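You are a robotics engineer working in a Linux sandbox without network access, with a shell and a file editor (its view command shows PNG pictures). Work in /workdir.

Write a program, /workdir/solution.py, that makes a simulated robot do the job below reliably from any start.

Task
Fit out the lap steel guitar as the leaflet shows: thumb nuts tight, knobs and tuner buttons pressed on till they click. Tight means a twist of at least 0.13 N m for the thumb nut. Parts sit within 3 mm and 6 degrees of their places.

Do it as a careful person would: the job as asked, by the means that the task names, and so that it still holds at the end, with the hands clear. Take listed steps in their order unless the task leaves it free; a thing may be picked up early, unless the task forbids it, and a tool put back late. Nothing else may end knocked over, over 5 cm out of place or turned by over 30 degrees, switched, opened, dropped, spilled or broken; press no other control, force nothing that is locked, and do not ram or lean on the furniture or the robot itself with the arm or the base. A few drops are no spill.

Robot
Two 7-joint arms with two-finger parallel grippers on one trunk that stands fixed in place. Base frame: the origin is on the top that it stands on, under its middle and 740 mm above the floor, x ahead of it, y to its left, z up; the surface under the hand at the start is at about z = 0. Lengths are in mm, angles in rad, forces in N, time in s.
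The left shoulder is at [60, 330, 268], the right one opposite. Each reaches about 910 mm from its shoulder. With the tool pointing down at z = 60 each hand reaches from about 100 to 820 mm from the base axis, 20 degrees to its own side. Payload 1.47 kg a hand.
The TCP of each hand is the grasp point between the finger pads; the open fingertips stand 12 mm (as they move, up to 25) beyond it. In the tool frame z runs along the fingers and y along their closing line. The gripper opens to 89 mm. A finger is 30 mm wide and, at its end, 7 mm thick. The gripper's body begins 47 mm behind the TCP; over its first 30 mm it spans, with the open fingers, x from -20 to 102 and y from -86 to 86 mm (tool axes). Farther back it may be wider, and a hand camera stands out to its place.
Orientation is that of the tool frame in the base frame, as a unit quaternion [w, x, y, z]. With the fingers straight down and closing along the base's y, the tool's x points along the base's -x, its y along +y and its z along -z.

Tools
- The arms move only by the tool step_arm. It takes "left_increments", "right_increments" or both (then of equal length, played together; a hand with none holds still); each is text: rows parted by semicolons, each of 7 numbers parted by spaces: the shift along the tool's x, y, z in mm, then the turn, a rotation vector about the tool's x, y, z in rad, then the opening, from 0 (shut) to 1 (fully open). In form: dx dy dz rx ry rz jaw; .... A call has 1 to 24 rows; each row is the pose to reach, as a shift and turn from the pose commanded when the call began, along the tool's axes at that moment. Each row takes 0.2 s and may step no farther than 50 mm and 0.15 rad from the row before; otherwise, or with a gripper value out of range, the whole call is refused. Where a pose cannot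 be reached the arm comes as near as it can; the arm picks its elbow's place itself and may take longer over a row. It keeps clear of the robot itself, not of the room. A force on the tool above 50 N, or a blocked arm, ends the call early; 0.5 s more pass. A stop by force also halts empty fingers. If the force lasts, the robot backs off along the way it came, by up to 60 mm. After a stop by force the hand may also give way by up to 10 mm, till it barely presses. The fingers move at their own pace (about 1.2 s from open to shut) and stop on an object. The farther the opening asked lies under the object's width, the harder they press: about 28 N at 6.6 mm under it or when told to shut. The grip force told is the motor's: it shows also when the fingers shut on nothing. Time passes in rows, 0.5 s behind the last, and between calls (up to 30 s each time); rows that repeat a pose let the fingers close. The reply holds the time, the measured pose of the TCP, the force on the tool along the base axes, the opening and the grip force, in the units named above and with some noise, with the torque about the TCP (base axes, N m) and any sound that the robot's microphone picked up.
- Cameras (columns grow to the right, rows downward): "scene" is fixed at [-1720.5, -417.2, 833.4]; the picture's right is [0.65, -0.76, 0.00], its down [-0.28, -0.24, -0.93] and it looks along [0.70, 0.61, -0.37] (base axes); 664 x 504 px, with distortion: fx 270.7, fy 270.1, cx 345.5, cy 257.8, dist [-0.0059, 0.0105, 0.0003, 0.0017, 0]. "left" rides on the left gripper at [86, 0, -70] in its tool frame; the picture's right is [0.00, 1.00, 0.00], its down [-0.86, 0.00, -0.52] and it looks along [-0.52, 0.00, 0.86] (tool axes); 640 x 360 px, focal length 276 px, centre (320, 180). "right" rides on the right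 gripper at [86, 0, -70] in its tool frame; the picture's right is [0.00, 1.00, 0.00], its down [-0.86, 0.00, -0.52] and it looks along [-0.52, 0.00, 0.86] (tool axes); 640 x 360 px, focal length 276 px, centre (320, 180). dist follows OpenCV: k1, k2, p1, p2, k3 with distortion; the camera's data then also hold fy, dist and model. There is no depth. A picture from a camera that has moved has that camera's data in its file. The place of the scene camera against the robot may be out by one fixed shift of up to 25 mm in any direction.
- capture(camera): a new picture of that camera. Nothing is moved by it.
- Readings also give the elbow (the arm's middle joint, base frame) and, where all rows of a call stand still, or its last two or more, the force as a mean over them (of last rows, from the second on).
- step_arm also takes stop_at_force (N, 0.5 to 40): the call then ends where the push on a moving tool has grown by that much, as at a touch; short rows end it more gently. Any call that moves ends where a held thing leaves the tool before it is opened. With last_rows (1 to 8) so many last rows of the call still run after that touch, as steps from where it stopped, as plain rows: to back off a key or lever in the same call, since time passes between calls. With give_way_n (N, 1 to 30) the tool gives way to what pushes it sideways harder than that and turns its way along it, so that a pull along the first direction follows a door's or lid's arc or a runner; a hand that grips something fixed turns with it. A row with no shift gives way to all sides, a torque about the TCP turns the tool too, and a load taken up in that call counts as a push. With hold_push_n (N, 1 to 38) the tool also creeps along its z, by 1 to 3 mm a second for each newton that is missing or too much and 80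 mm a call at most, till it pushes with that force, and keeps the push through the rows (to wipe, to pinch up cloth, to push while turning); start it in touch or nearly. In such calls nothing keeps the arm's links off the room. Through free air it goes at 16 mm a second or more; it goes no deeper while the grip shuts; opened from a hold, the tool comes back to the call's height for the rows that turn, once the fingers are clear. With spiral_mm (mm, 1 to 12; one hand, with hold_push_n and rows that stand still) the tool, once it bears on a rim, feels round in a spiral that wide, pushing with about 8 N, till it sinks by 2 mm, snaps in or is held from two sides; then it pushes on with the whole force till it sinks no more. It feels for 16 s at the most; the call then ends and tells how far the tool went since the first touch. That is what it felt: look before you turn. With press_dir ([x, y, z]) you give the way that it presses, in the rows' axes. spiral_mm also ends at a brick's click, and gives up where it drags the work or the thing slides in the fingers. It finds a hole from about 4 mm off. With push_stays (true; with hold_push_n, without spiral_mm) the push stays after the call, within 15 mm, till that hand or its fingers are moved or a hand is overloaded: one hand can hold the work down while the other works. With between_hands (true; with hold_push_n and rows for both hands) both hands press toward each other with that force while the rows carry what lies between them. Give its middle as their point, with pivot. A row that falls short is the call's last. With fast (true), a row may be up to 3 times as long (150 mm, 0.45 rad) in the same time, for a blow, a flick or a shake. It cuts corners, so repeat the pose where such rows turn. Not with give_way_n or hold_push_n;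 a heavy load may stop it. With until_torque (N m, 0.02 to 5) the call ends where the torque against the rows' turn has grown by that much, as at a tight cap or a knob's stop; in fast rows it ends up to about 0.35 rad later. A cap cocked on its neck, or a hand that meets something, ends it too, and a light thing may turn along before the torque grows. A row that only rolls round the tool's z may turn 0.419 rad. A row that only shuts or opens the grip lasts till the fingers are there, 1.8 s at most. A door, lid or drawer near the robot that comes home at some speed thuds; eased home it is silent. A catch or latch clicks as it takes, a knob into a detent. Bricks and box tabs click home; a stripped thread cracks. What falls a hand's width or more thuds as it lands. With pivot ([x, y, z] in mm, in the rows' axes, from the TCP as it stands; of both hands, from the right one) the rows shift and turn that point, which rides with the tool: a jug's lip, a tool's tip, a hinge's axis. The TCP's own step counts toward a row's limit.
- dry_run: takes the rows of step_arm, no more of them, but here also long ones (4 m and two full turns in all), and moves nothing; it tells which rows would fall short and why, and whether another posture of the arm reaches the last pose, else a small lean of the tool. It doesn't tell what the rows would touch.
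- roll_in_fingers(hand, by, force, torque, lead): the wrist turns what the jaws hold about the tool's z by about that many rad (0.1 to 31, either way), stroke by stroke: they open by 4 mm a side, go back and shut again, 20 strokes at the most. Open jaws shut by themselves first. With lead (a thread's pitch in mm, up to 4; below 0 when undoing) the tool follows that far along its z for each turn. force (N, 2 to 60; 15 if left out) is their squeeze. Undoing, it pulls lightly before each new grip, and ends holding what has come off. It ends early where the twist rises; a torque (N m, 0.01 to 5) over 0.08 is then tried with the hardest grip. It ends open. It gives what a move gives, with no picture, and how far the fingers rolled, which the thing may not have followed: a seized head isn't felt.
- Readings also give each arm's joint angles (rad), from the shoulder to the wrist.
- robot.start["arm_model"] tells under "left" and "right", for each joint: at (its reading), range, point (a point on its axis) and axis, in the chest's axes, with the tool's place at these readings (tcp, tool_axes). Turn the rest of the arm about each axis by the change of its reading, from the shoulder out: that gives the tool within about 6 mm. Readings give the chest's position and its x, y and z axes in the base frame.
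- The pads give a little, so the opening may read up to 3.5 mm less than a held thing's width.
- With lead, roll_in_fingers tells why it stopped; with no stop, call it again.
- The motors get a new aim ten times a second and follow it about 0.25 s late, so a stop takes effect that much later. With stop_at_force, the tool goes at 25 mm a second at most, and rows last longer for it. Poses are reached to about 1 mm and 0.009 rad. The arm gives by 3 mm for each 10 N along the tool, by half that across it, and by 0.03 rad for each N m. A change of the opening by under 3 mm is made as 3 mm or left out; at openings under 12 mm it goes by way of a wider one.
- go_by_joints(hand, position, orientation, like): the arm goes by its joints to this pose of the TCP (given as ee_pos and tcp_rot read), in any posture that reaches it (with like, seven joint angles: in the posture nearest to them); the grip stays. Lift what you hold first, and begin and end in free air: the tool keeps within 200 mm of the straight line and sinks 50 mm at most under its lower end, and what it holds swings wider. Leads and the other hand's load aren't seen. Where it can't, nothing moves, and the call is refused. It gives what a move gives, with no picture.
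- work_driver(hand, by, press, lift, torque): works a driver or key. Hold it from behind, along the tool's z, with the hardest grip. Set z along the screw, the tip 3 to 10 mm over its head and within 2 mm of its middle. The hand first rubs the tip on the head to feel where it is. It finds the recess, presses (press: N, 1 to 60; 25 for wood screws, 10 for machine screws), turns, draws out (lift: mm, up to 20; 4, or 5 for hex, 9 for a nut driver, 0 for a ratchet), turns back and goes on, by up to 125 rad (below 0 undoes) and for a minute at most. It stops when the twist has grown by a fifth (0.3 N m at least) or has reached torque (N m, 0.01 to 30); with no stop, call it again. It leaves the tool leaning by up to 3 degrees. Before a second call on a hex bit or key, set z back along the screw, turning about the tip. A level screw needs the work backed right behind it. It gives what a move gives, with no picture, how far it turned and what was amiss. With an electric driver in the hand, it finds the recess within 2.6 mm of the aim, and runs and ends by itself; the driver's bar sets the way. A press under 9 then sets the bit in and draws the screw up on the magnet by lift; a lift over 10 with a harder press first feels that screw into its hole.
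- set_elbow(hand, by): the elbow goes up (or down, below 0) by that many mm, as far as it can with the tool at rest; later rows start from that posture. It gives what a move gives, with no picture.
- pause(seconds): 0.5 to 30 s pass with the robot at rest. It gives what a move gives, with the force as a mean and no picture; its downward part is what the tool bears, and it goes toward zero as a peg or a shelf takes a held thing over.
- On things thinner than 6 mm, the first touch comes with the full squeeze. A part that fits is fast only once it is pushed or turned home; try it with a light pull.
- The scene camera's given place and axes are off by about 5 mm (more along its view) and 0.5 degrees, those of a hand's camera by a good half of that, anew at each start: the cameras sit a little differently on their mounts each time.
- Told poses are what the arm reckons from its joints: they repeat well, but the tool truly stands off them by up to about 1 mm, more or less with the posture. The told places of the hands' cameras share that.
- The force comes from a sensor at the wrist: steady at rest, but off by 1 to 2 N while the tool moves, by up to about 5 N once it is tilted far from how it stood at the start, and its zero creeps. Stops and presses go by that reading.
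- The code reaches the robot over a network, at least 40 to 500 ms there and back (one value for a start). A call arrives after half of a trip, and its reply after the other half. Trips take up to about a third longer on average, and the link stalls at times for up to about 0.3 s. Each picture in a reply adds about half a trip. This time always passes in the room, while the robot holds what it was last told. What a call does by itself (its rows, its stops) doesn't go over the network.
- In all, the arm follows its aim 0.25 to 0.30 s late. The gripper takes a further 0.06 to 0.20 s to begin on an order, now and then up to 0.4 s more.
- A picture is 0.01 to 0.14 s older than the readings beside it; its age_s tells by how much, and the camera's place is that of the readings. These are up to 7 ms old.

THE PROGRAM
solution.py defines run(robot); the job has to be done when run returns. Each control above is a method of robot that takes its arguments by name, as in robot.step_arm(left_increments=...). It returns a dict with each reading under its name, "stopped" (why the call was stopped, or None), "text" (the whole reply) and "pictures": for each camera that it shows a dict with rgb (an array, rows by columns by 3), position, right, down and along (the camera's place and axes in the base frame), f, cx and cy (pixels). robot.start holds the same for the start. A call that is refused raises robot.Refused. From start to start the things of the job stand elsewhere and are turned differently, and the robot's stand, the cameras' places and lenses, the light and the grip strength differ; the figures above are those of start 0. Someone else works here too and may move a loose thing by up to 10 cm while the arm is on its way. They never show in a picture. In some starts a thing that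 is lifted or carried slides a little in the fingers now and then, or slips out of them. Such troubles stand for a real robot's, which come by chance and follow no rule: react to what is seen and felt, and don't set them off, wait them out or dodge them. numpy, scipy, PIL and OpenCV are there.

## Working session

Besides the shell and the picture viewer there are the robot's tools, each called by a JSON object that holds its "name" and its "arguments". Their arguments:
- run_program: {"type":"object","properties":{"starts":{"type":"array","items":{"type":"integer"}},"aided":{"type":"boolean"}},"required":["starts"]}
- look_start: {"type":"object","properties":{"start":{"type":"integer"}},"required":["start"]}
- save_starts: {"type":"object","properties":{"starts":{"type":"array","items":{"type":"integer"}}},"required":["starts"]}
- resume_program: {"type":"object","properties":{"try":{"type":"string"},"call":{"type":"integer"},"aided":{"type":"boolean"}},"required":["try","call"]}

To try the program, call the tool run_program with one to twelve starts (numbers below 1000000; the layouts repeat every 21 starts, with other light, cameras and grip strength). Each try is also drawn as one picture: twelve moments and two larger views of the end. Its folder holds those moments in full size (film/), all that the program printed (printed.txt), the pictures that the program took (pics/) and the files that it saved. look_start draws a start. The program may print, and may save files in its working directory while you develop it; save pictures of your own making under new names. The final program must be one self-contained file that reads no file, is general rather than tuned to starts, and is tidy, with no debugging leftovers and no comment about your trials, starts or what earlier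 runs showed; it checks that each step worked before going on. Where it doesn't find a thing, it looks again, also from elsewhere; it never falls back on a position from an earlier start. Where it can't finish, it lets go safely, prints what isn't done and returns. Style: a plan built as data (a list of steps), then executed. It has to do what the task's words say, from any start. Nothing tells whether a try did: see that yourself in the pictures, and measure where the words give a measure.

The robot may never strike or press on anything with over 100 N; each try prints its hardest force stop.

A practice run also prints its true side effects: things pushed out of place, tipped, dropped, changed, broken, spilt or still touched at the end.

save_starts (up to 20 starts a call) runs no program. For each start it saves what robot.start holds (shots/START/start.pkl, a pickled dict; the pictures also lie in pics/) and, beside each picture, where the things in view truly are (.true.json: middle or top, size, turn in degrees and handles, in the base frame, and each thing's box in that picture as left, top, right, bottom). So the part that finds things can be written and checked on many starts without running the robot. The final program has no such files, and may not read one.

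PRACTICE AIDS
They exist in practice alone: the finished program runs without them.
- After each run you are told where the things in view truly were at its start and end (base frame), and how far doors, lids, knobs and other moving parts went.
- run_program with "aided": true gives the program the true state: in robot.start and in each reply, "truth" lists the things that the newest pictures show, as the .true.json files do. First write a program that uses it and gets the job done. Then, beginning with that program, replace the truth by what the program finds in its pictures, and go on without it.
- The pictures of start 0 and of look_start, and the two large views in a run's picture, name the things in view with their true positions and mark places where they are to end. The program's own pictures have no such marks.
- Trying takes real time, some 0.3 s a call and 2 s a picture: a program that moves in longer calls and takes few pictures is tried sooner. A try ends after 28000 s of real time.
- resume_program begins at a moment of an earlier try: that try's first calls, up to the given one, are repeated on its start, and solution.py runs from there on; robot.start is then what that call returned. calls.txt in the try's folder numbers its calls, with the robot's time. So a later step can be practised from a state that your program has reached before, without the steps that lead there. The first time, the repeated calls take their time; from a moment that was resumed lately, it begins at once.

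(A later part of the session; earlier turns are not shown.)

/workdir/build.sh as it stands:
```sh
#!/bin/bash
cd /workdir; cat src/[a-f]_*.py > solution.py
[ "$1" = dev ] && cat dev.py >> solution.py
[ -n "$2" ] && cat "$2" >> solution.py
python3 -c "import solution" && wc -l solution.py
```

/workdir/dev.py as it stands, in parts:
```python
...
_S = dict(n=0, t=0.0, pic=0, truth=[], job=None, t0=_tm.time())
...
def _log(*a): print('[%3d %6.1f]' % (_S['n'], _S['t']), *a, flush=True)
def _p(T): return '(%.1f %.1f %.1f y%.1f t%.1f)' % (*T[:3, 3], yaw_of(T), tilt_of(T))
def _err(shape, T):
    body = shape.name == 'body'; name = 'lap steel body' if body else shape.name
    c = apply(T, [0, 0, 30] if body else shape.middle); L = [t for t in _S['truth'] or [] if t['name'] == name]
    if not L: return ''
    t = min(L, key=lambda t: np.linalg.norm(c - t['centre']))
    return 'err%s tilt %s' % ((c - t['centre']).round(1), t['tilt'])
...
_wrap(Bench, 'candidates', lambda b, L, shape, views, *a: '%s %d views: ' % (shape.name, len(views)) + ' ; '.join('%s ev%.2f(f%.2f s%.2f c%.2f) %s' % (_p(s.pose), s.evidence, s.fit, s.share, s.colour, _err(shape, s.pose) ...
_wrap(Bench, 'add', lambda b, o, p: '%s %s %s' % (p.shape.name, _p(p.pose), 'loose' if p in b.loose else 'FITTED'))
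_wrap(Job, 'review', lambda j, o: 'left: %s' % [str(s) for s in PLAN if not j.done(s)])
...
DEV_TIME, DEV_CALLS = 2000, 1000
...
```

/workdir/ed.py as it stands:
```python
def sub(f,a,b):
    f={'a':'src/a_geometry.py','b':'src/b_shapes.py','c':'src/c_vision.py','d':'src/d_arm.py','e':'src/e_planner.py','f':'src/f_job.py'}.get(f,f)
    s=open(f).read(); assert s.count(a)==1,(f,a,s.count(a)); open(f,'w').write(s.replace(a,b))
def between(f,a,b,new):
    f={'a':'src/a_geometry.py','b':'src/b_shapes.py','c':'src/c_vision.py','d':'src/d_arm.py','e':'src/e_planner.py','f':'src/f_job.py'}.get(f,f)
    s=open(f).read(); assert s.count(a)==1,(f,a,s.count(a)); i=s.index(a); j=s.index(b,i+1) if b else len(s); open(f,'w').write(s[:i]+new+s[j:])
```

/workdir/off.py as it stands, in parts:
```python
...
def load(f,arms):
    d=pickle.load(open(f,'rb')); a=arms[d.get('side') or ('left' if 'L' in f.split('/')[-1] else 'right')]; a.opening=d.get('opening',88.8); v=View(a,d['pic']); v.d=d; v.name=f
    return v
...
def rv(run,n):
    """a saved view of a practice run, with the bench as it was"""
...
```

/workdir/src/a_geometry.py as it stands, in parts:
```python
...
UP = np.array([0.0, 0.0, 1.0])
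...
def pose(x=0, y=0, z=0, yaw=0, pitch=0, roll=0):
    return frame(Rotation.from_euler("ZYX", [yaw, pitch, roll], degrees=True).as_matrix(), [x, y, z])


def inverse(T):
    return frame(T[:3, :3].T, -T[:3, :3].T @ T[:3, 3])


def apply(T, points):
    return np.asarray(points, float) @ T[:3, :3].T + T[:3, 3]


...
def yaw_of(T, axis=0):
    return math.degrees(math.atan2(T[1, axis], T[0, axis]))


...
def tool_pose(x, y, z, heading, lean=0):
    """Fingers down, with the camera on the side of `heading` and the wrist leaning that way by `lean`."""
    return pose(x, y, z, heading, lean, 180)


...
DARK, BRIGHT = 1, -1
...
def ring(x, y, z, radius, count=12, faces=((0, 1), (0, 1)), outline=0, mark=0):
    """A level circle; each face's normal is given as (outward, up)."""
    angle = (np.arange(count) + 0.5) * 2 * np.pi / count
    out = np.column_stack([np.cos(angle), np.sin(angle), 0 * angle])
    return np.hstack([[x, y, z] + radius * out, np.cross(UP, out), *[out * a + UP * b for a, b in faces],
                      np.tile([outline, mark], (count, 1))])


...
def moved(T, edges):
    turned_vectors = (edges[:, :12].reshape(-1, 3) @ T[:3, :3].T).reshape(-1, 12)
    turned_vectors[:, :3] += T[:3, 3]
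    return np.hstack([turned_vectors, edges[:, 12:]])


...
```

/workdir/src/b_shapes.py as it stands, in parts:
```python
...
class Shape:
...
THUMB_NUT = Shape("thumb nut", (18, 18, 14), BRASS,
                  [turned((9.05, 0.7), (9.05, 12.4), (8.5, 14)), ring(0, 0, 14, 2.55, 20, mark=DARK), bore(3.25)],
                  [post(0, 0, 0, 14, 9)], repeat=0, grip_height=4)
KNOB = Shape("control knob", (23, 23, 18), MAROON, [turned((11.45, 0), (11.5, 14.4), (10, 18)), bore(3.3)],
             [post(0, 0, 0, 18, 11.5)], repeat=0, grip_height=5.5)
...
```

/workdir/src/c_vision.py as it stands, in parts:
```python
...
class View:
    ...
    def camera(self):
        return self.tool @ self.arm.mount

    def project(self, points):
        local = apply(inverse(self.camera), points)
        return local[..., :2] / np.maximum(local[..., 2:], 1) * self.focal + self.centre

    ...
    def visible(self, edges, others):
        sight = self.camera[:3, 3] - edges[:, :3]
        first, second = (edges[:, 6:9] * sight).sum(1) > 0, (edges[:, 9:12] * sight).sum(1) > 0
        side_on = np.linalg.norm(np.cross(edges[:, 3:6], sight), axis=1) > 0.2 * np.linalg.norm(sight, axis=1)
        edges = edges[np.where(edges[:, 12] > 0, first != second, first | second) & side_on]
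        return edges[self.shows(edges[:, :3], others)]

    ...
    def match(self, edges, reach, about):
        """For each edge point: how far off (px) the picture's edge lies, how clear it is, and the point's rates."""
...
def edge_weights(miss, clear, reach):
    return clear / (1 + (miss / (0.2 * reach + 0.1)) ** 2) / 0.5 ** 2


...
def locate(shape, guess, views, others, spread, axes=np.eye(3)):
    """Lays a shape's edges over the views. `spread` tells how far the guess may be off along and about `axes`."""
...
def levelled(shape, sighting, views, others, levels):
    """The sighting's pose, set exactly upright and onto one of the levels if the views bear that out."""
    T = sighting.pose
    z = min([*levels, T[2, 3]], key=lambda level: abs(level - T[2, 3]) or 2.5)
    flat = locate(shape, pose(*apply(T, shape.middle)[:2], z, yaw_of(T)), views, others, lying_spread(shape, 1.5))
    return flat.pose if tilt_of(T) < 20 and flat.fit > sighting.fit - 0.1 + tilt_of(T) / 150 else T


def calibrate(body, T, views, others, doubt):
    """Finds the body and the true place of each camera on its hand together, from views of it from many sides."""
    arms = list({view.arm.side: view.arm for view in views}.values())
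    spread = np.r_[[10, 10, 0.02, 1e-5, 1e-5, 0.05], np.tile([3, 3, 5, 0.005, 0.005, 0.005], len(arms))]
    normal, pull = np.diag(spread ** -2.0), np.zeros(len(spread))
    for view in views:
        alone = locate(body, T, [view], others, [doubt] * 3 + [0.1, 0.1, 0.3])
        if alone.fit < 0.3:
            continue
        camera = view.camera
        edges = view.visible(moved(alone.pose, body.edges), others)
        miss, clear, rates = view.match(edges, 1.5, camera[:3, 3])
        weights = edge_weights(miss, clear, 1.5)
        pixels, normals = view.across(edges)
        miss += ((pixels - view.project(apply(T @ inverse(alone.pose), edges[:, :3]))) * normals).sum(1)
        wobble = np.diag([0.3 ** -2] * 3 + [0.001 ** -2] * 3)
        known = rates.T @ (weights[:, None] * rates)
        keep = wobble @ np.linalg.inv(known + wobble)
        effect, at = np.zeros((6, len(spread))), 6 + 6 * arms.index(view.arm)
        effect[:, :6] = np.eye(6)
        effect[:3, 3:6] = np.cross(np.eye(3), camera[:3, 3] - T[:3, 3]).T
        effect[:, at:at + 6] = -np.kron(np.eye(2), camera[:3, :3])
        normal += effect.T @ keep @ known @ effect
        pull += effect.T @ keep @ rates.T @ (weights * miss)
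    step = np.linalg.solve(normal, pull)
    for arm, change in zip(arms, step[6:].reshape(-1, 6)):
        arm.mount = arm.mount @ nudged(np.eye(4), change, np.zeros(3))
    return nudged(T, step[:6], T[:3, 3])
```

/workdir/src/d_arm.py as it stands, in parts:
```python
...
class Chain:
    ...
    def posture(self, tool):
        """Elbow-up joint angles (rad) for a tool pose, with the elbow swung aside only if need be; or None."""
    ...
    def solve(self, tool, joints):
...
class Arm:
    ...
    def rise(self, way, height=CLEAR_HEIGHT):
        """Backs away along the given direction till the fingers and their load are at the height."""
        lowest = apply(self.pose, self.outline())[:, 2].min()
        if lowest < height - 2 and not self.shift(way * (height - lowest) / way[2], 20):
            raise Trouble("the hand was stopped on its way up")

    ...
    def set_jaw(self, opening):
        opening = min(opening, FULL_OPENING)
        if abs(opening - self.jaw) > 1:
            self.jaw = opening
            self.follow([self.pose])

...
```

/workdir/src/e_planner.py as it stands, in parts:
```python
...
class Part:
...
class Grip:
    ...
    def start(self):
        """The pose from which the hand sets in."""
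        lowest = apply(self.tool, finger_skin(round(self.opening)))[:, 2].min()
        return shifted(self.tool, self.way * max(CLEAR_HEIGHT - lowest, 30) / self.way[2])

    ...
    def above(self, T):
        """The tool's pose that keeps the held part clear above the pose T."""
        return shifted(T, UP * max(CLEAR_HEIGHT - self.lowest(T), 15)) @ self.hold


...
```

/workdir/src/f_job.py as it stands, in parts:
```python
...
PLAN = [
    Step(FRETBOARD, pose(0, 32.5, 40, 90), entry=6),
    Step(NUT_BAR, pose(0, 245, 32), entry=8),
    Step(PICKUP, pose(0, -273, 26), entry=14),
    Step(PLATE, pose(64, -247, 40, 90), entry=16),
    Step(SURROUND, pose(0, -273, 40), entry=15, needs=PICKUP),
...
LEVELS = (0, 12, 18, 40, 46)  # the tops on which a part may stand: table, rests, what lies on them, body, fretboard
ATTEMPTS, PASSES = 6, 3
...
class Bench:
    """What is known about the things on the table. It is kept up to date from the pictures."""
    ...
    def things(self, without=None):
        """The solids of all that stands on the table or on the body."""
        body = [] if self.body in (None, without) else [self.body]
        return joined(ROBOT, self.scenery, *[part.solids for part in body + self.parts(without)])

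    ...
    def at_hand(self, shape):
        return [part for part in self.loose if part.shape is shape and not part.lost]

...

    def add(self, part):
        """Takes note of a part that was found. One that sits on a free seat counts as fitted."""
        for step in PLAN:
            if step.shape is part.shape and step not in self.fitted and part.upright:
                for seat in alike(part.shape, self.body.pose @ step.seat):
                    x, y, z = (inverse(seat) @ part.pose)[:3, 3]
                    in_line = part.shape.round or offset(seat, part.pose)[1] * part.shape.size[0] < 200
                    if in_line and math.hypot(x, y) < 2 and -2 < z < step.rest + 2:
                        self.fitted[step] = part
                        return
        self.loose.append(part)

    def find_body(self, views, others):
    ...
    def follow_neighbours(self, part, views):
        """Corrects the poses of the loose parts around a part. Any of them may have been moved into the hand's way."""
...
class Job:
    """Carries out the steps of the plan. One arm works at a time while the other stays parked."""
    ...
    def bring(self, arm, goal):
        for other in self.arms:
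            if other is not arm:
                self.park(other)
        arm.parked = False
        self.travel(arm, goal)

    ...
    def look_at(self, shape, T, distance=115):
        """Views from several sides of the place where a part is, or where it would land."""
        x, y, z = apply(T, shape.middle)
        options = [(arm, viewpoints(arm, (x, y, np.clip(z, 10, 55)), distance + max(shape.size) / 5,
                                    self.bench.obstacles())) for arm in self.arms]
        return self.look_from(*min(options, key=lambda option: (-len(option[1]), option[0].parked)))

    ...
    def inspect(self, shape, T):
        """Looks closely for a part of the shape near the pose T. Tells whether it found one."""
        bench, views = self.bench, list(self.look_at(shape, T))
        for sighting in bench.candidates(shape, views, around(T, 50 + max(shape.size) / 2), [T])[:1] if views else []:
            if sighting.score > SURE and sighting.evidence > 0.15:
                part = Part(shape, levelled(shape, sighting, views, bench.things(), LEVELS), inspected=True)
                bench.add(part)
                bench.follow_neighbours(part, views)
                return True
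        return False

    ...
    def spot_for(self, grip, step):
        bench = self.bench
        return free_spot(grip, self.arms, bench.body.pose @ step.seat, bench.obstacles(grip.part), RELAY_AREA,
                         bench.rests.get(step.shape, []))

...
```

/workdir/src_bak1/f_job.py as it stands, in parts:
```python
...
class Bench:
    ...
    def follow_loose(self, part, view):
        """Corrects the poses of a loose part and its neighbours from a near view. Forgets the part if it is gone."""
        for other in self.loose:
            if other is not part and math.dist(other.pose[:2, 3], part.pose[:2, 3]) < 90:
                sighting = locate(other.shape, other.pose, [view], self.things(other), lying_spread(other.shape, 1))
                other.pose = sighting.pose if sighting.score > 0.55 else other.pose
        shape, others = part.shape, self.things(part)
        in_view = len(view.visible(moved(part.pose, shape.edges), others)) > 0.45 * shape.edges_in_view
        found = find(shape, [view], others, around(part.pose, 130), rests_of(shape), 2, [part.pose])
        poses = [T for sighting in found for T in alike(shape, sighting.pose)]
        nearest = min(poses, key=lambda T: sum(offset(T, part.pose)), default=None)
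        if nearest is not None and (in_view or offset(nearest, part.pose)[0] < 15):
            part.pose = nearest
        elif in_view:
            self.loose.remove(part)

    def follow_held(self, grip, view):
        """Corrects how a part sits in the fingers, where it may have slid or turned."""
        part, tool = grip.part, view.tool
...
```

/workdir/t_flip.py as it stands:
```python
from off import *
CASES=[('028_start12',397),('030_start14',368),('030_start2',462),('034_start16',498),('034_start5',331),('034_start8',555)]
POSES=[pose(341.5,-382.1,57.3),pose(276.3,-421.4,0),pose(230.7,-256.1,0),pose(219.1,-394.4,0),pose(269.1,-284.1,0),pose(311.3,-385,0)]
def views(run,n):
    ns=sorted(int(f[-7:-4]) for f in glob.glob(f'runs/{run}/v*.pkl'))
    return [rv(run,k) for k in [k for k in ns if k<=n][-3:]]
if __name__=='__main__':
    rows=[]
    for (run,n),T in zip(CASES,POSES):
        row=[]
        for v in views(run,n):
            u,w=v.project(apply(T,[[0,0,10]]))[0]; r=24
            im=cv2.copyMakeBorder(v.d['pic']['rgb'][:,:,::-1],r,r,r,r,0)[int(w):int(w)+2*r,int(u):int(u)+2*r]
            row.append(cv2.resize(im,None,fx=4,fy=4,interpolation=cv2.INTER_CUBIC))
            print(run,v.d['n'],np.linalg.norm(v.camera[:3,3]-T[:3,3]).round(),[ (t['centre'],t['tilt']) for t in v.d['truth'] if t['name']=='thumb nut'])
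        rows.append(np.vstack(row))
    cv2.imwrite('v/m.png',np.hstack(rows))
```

```bash
cd /workdir && sed -n 195,285p runs/037_start556/calls.txt | cut -c1-150; cat runs/037_start556/printed.txt | head -30; cat runs/037_start240/printed.txt | head -30
```

```text
195 522.6 s capture
196 524.1 s step_arm
197 524.3 s dry_run
198 529.0 s step_arm
199 529.3 s capture
200 531.0 s step_arm
201 532.9 s step_arm
202 534.5 s go_by_joints
203 534.8 s capture
204 536.8 s go_by_joints
205 537.0 s capture
206 539.9 s go_by_joints
207 540.2 s capture
208 550.1 s step_arm
209 552.8 s go_by_joints
210 553.1 s capture
211 554.5 s step_arm
212 554.7 s dry_run
213 559.4 s step_arm
214 559.7 s capture
215 561.7 s step_arm
216 563.5 s step_arm
217 563.9 s capture
218 566.1 s go_by_joints
219 567.2 s step_arm
220 571.0 s step_arm
221 572.1 s step_arm
222 574.4 s step_arm
223 575.8 s step_arm
224 577.9 s step_arm
225 579.4 s step_arm
226 581.1 s go_by_joints
227 581.4 s capture
228 582.9 s step_arm
229 583.1 s dry_run
230 587.1 s step_arm
231 587.4 s capture
232 589.3 s step_arm
233 591.0 s step_arm
234 593.2 s go_by_joints
235 593.5 s capture
236 594.9 s step_arm
237 596.4 s step_arm
238 597.5 s step_arm
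239 599.5 s step_arm
240 603.8 s step_arm
241 606.0 s step_arm
242 607.1 s step_arm
243 610.9 s go_by_joints
244 611.2 s capture
245 612.6 s step_arm
246 614.1 s step_arm
247 615.2 s step_arm
248 617.1 s step_arm
249 621.4 s step_arm
250 623.6 s step_arm
251 624.8 s step_arm
252 628.5 s go_by_joints
253 628.8 s capture
254 630.2 s step_arm
255 631.6 s step_arm
256 632.7 s step_arm
257 635.0 s step_arm
258 639.3 s step_arm
259 640.8 s step_arm
260 642.3 s step_arm
261 643.6 s step_arm
262 643.8 s capture
263 645.9 s step_arm
264 649.6 s go_by_joints
265 649.9 s capture
266 652.2 s go_by_joints
267 652.5 s capture
268 655.7 s go_by_joints
269 655.9 s capture
270 658.4 s go_by_joints
271 658.7 s capture
272 660.8 s go_by_joints
273 661.1 s capture
274 664.1 s go_by_joints
275 664.4 s capture
276 669.2 s go_by_joints
277 670.8 s step_arm
278 672.5 s step_arm
279 674.2 s roll_in_fingers
280 675.3 s step_arm
281 677.2 s go_by_joints
282 677.5 s capture
283 679.6 s go_by_joints
284 681.0 s step_arm
285 682.7 s step_arm
Trouble with the thumb nut at (30, -337) on the body: the part slipped out of the fingers.
Trouble with the thumb nut at (30, -337) on the body: the thumb nut is not in its place.
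Trouble with the thumb nut at (30, -337) on the body: the nut did not come tight.
Trouble with the thumb nut at (30, -337) on the body: the nut did not come tight.
Trouble with the thumb nut at (30, -337) on the body: the nut did not come tight.
Trouble with the thumb nut at (30, -337) on the body: the nut did not come tight.
Trouble with the thumb nut at (30, -337) on the body: the nut did not come tight.
Trouble with the thumb nut at (30, -337) on the body: the nut did not come tight.
Trouble with the thumb nut at (30, -337) on the body: the nut did not come tight.
Trouble with the thumb nut at (30, -337) on the body: the nut did not come tight.
Trouble with the thumb nut at (30, -337) on the body: the nut did not come tight.
Trouble with the thumb nut at (30, -337) on the body: the nut did not come tight.
Trouble with the thumb nut at (30, -337) on the body: the nut did not come tight.
Trouble with the thumb nut at (30, -337) on the body: the nut did not come tight.
Trouble with the thumb nut at (30, -337) on the body: the nut did not come tight.
Trouble with the thumb nut at (30, -337) on the body: the nut did not come tight.
Trouble with the thumb nut at (30, -337) on the body: the nut did not come tight.
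Trouble with the thumb nut at (30, -337) on the body: the nut did not come tight.
Not done: the thumb nut at (30, -337) on the body.
Trouble with the thumb nut at (-30, -337) on the body: the part slipped out of the fingers.
Trouble with the thumb nut at (30, -337) on the body: the thumb nut does not go onto its seat.
Trouble with the thumb nut at (30, -337) on the body: the thumb nut is not in its place.
Trouble with the thumb nut at (30, -337) on the body: the nut did not come tight.
Trouble with the thumb nut at (30, -337) on the body: the nut did not come tight.
Trouble with the thumb nut at (30, -337) on the body: the nut did not come tight.
Trouble with the thumb nut at (30, -337) on the body: the nut did not come tight.
Trouble with the thumb nut at (30, -337) on the body: the nut did not come tight.
Trouble with the thumb nut at (30, -337) on the body: the nut did not come tight.
Trouble with the thumb nut at (30, -337) on the body: the nut did not come tight.
Trouble with the thumb nut at (30, -337) on the body: the nut did not come tight.
Trouble with the thumb nut at (30, -337) on the body: the nut did not come tight.
Trouble with the thumb nut at (30, -337) on the body: the nut did not come tight.
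Trouble with the thumb nut at (30, -337) on the body: the nut did not come tight.
Trouble with the thumb nut at (30, -337) on the body: the nut did not come tight.
Trouble with the thumb nut at (30, -337) on the body: the nut did not come tight.
Trouble with the thumb nut at (30, -337) on the body: the nut did not come tight.
Trouble with the thumb nut at (30, -337) on the body: the nut did not come tight.
Trouble with the thumb nut at (30, -337) on the body: the nut did not come tight.
Not done: the thumb nut at (30, -337) on the body.
```

```bash
cd /workdir && cat > t_flip3.py <<'EOF'
from t_flip import *
L=[('030_start14',371,1),('034_start16',505,3),('034_start8',566,5),('030_start2',465,2),('034_start5',334,4),('034_start5',338,4)]
row=[]
for run,n,i in L:
    v=rv(run,n); T=v.held.pose if v.held is not None else POSES[i]
    u,w=v.project(apply(T,[[0,0,11]]))[0]; r=int(3600/np.linalg.norm(v.camera[:3,3]-T[:3,3]))+4
    im=cv2.copyMakeBorder(v.d['pic']['rgb'][:,:,::-1],r,r,r,r,0)[int(w):int(w)+2*r,int(u):int(u)+2*r]
    row.append(cv2.resize(im,(240,240),interpolation=cv2.INTER_CUBIC))
cv2.imwrite('v/m.png',np.vstack([np.hstack(row[:3]),np.hstack(row[3:])]))
EOF
python3 t_flip3.py; grep -h -A6 "DROP bone" runs/0{28,29,30,34}*/printed.txt | grep -E "DROP|candidates" | cut -c1-200
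```

```text
[123  229.5] DROP bone nut bar share 0.85 (364.6 171.5 76.3 y172.4 t0.4)
[131  238.8]   candidates bone nut bar 3 views: (365.7 169.0 45.9 y172.8 t0.1) ev1.41(f0.88 s2.96 c0.99) err[-0.3  0.  -0.6] tilt 0 (cpu 3.1)
[ 62  123.8] DROP bone nut bar share 0.61 (344.8 177.0 75.0 y27.2 t5.3)
[ 70  133.8]   candidates bone nut bar 3 views: (320.3 155.4 36.3 y-17.5 t97.1) ev0.60(f0.65 s2.35 c0.87) err[ 0.5 -0.7 -0.1] tilt 97 (cpu 3.3)
[ 80  152.2] DROP bone nut bar share 0.47 (295.3 42.7 77.6 y145.0 t0.1)
[ 88  160.7]   candidates bone nut bar 3 views: (318.1 14.6 4.5 y106.3 t90.9) ev0.78(f0.79 s2.04 c0.99) err[0.1 0.4 0.3] tilt 90 (cpu 4.5)
[ 80  159.9] DROP bone nut bar share 0.29 (248.5 55.6 72.0 y63.5 t5.3)
[ 88  170.1]   candidates bone nut bar 3 views: (266.2 65.7 4.9 y45.3 t94.5) ev0.77(f0.70 s2.60 c1.00) err[ 0.4 -0.4 -0. ] tilt 90 (cpu 4.6)
[130  308.9] DROP bone nut bar share 0.56 (331.8 139.1 69.4 y44.8 t11.1)
[138  319.3]   candidates bone nut bar 3 views: (253.4 149.6 6.9 y128.5 t93.0) ev0.69(f0.85 s1.54 c0.99) err[-0.5  0.5 -0.7] tilt 85 ; (382.4 211.9 68.6 y179.7 t176.9) ev0.10(f0.46 s1.59 c0.67) err[13
[126  228.2] DROP bone nut bar share 0.04 (148.6 -77.2 76.2 y90.2 t0.1)
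[134  236.8]   candidates bone nut bar 3 views: (71.1 -146.0 4.4 y107.2 t91.9) ev1.06(f0.76 s2.95 c1.00) err[0.1 0.4 0. ] tilt 90 (cpu 4.8)
[ 80  151.7] DROP bone nut bar share 0.34 (252.5 109.4 77.1 y117.7 t0.1)
[ 88  161.4]   candidates bone nut bar 3 views: (151.2 135.2 4.0 y80.9 t91.5) ev0.84(f0.73 s2.54 c1.00) err[-0.4  0.4 -0.3] tilt 90 (cpu 3.9)
[223  473.1] DROP bone nut bar share 0.59 (338.8 115.3 76.4 y145.6 t0.2)
[231  482.2]   candidates bone nut bar 3 views: (389.6 189.8 46.5 y-2.7 t81.2) ev0.05(f0.42 s2.50 c0.36) err[149.1  24.5  41.3] tilt 92 ; (389.5 101.6 66.6 y175.9 t158.6) ev-0.00(f0.40 s1.86 c0.40) er
[237  493.8]   candidates bone nut bar 3 views: (245.8 144.1 5.4 y29.7 t89.0) ev0.68(f0.78 s1.77 c1.00) err[ 0.1  0.1 -1.4] tilt 92 (cpu 5.9)
[243  506.5]   candidates bone nut bar 3 views: (245.8 143.5 6.6 y29.9 t90.7) ev0.70(f0.81 s1.70 c1.00) err[ 0.  -0.5 -0.6] tilt 92 (cpu 4.8)
```

View /workdir/v/m.png

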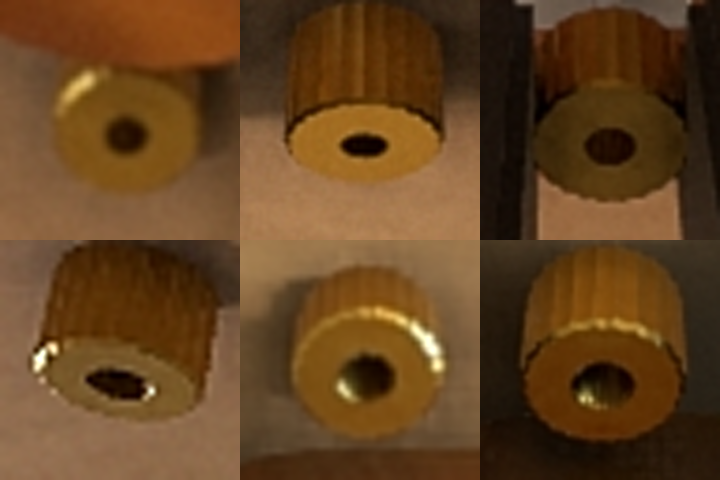

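```bash
cd /workdir && python3 - <<'EOF'
from ed import *
sub('c','''def calibrate(body, T, views, others, doubt):''','''def hole_radius(T, view, others):
    """The radius of the hole in the top of a thumb nut at T, as one view shows it, and the weight of that finding."""
    centre = apply(T, [0, 0, THUMB_NUT.size[2]])
    edges = view.visible(moved(T, HOLE_GAUGE), others)
    miss, clear, rates = view.match(edges, 2, centre)
    outward = (edges[:, :3] - centre) / GAUGE_RADIUS
    rates = np.column_stack([(rates[:, :3] * outward).sum(1), rates[:, :3] @ T[:3, :2]])
    step, normal = np.zeros(3), np.eye(3)
    for _ in range(4):
        weights = edge_weights(miss - rates @ step, clear, 3)
        normal = rates.T @ (weights[:, None] * rates) + np.eye(3)
        step = np.linalg.solve(normal, rates.T @ (weights * miss))
    return GAUGE_RADIUS + step[0], 1 / np.linalg.inv(normal)[0, 0] - 1


def right_way_round(T, views, others):
    """A thumb nut's pose, reversed if need be. Its ends look alike, but the hole is wider in the underside."""
    reverse, vote = T @ pose(z=THUMB_NUT.size[2], roll=180), 0
    for view, (end, sign) in product(views, [(T, 1), (reverse, -1)]):
        seen = locate(THUMB_NUT, end, [view], others, [0.7, 0.7, 0.7, 2, 2, 0.01], end[:3, :3]).pose
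        radius, weight = hole_radius(seen, view, others)
        vote += sign * weight * (GAUGE_RADIUS - radius)
    return T if vote >= 0 else reverse


def calibrate(body, T, views, others, doubt):''')
sub('b','''KNOB = Shape(''','''GAUGE_RADIUS = 2.75  # between those of the hole's two mouths
HOLE_GAUGE = ring(0, 0, 14, GAUGE_RADIUS, 24, mark=DARK)
KNOB = Shape(''')
sub('f','''    def add(self, part):
        """Takes note of a part that was found. One that sits on a free seat counts as fitted."""''','''    def sort_in(self, part):
        """Counts a loose part as fitted if it sits on a free seat."""''')
sub('f','''                        self.fitted[step] = part
                        return
        self.loose.append(part)
''','''                        self.loose.remove(part)
                        self.fitted[step] = part
                        return
''')
sub('f','''                part = Part(shape, levelled(shape, sighting, views, bench.things(), LEVELS), inspected=True)
                bench.add(part)
                bench.follow_neighbours(part, views)
''','''                part, others = Part(shape, sighting.pose, inspected=True), bench.things()
                bench.loose.append(part)
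                if shape is THUMB_NUT:
                    views += self.look_at(shape, part.pose, 60)
                    views[-1].arm.rise(UP)
                    sighting.pose = right_way_round(part.pose, views, others)
                part.pose = levelled(shape, sighting, views, others, LEVELS)
                bench.sort_in(part)
                bench.follow_neighbours(part, views)
''')
EOF
sed -i "s/_wrap(Bench, 'add', /_wrap(Bench, 'sort_in', /; s/'loose' if p in b.loose else 'FITTED'))/('loose ' if p in b.loose else 'FITTED ') + _err(p.shape, p.pose)))/" dev.py
cat >> dev.py <<'EOF'
_rwr = right_way_round
def right_way_round(T, views, others):
    out = _rwr(T, views, others); m = []
    for v in views:
        for k, end in enumerate((out, out @ pose(z=14, roll=180))):
            r, w = hole_radius(locate(THUMB_NUT, end, [v], others, [0.7, 0.7, 0.7, 2, 2, 0.01], end[:3, :3]).pose, v, others)
            if w > 1: m.append('%s%.2f/%d' % ('TU'[k], r, w))
    _log('    ends', 'kept' if out is T else 'REVERSED', _p(out), ' '.join(m), _err(THUMB_NUT, out))
    _pk.dump(dict(T=out, others=others, n=_S['n'], count=len(views), truth=_S['truth']), open('e%03d.pkl' % _S['n'], 'wb'))
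    return out
EOF
cat > x_nut.py <<'EOF'

# practice only: lets one thumb nut fall again and again, to exercise telling and turning its ends
_full = list(PLAN); PLAN[:] = [PLAN[6]]; PLAN[0].needs = None; _rng = []
Bench.missing = lambda b, shape: sum(s.shape is shape for s in _full) - len(b.at_hand(shape))
_at = Bench.at_hand
def _ah(b, shape):
    L = _at(b, shape)
    return [p for p in L if p.inspected] or L
Bench.at_hand = _ah
def _si(job, step, grip, seat):
    arm = grip.arm
    if not _rng: _rng.append(np.random.default_rng(int(abs(arm.robot.start['left_ee_pos'][0]) * 10) + SALT))
    g = _rng[0]; _, spot = job.spot_for(grip, step)
    T = grip.above(spot); lean = g.choice([-50, -35, 35, 25, 0, -45])
    job.bring(arm, T)
    goal = tool_pose(*apply(spot, [0, 0, g.uniform(70, 110)]), yaw_of(T), lean)
    if arm.chain.posture(goal) is not None: job.bring(arm, goal)
    _log('DROP lean', lean, _p(arm.pose @ inverse(arm.load.hold)))
    arm.set_jaw(grip.width + 6); arm.set_jaw(0)
Job.set_in = _si
_rec = Job.recover
def _r(job, step): _rec(job, step); job.shunned = []
Job.recover = _r
ATTEMPTS = 30; PASSES = 1; SALT = 1; DEV_TIME, DEV_CALLS = 1000, 700
EOF
./build.sh dev x_nut.py; python3 -c "import solution"
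```

```text
2115 solution.py
```

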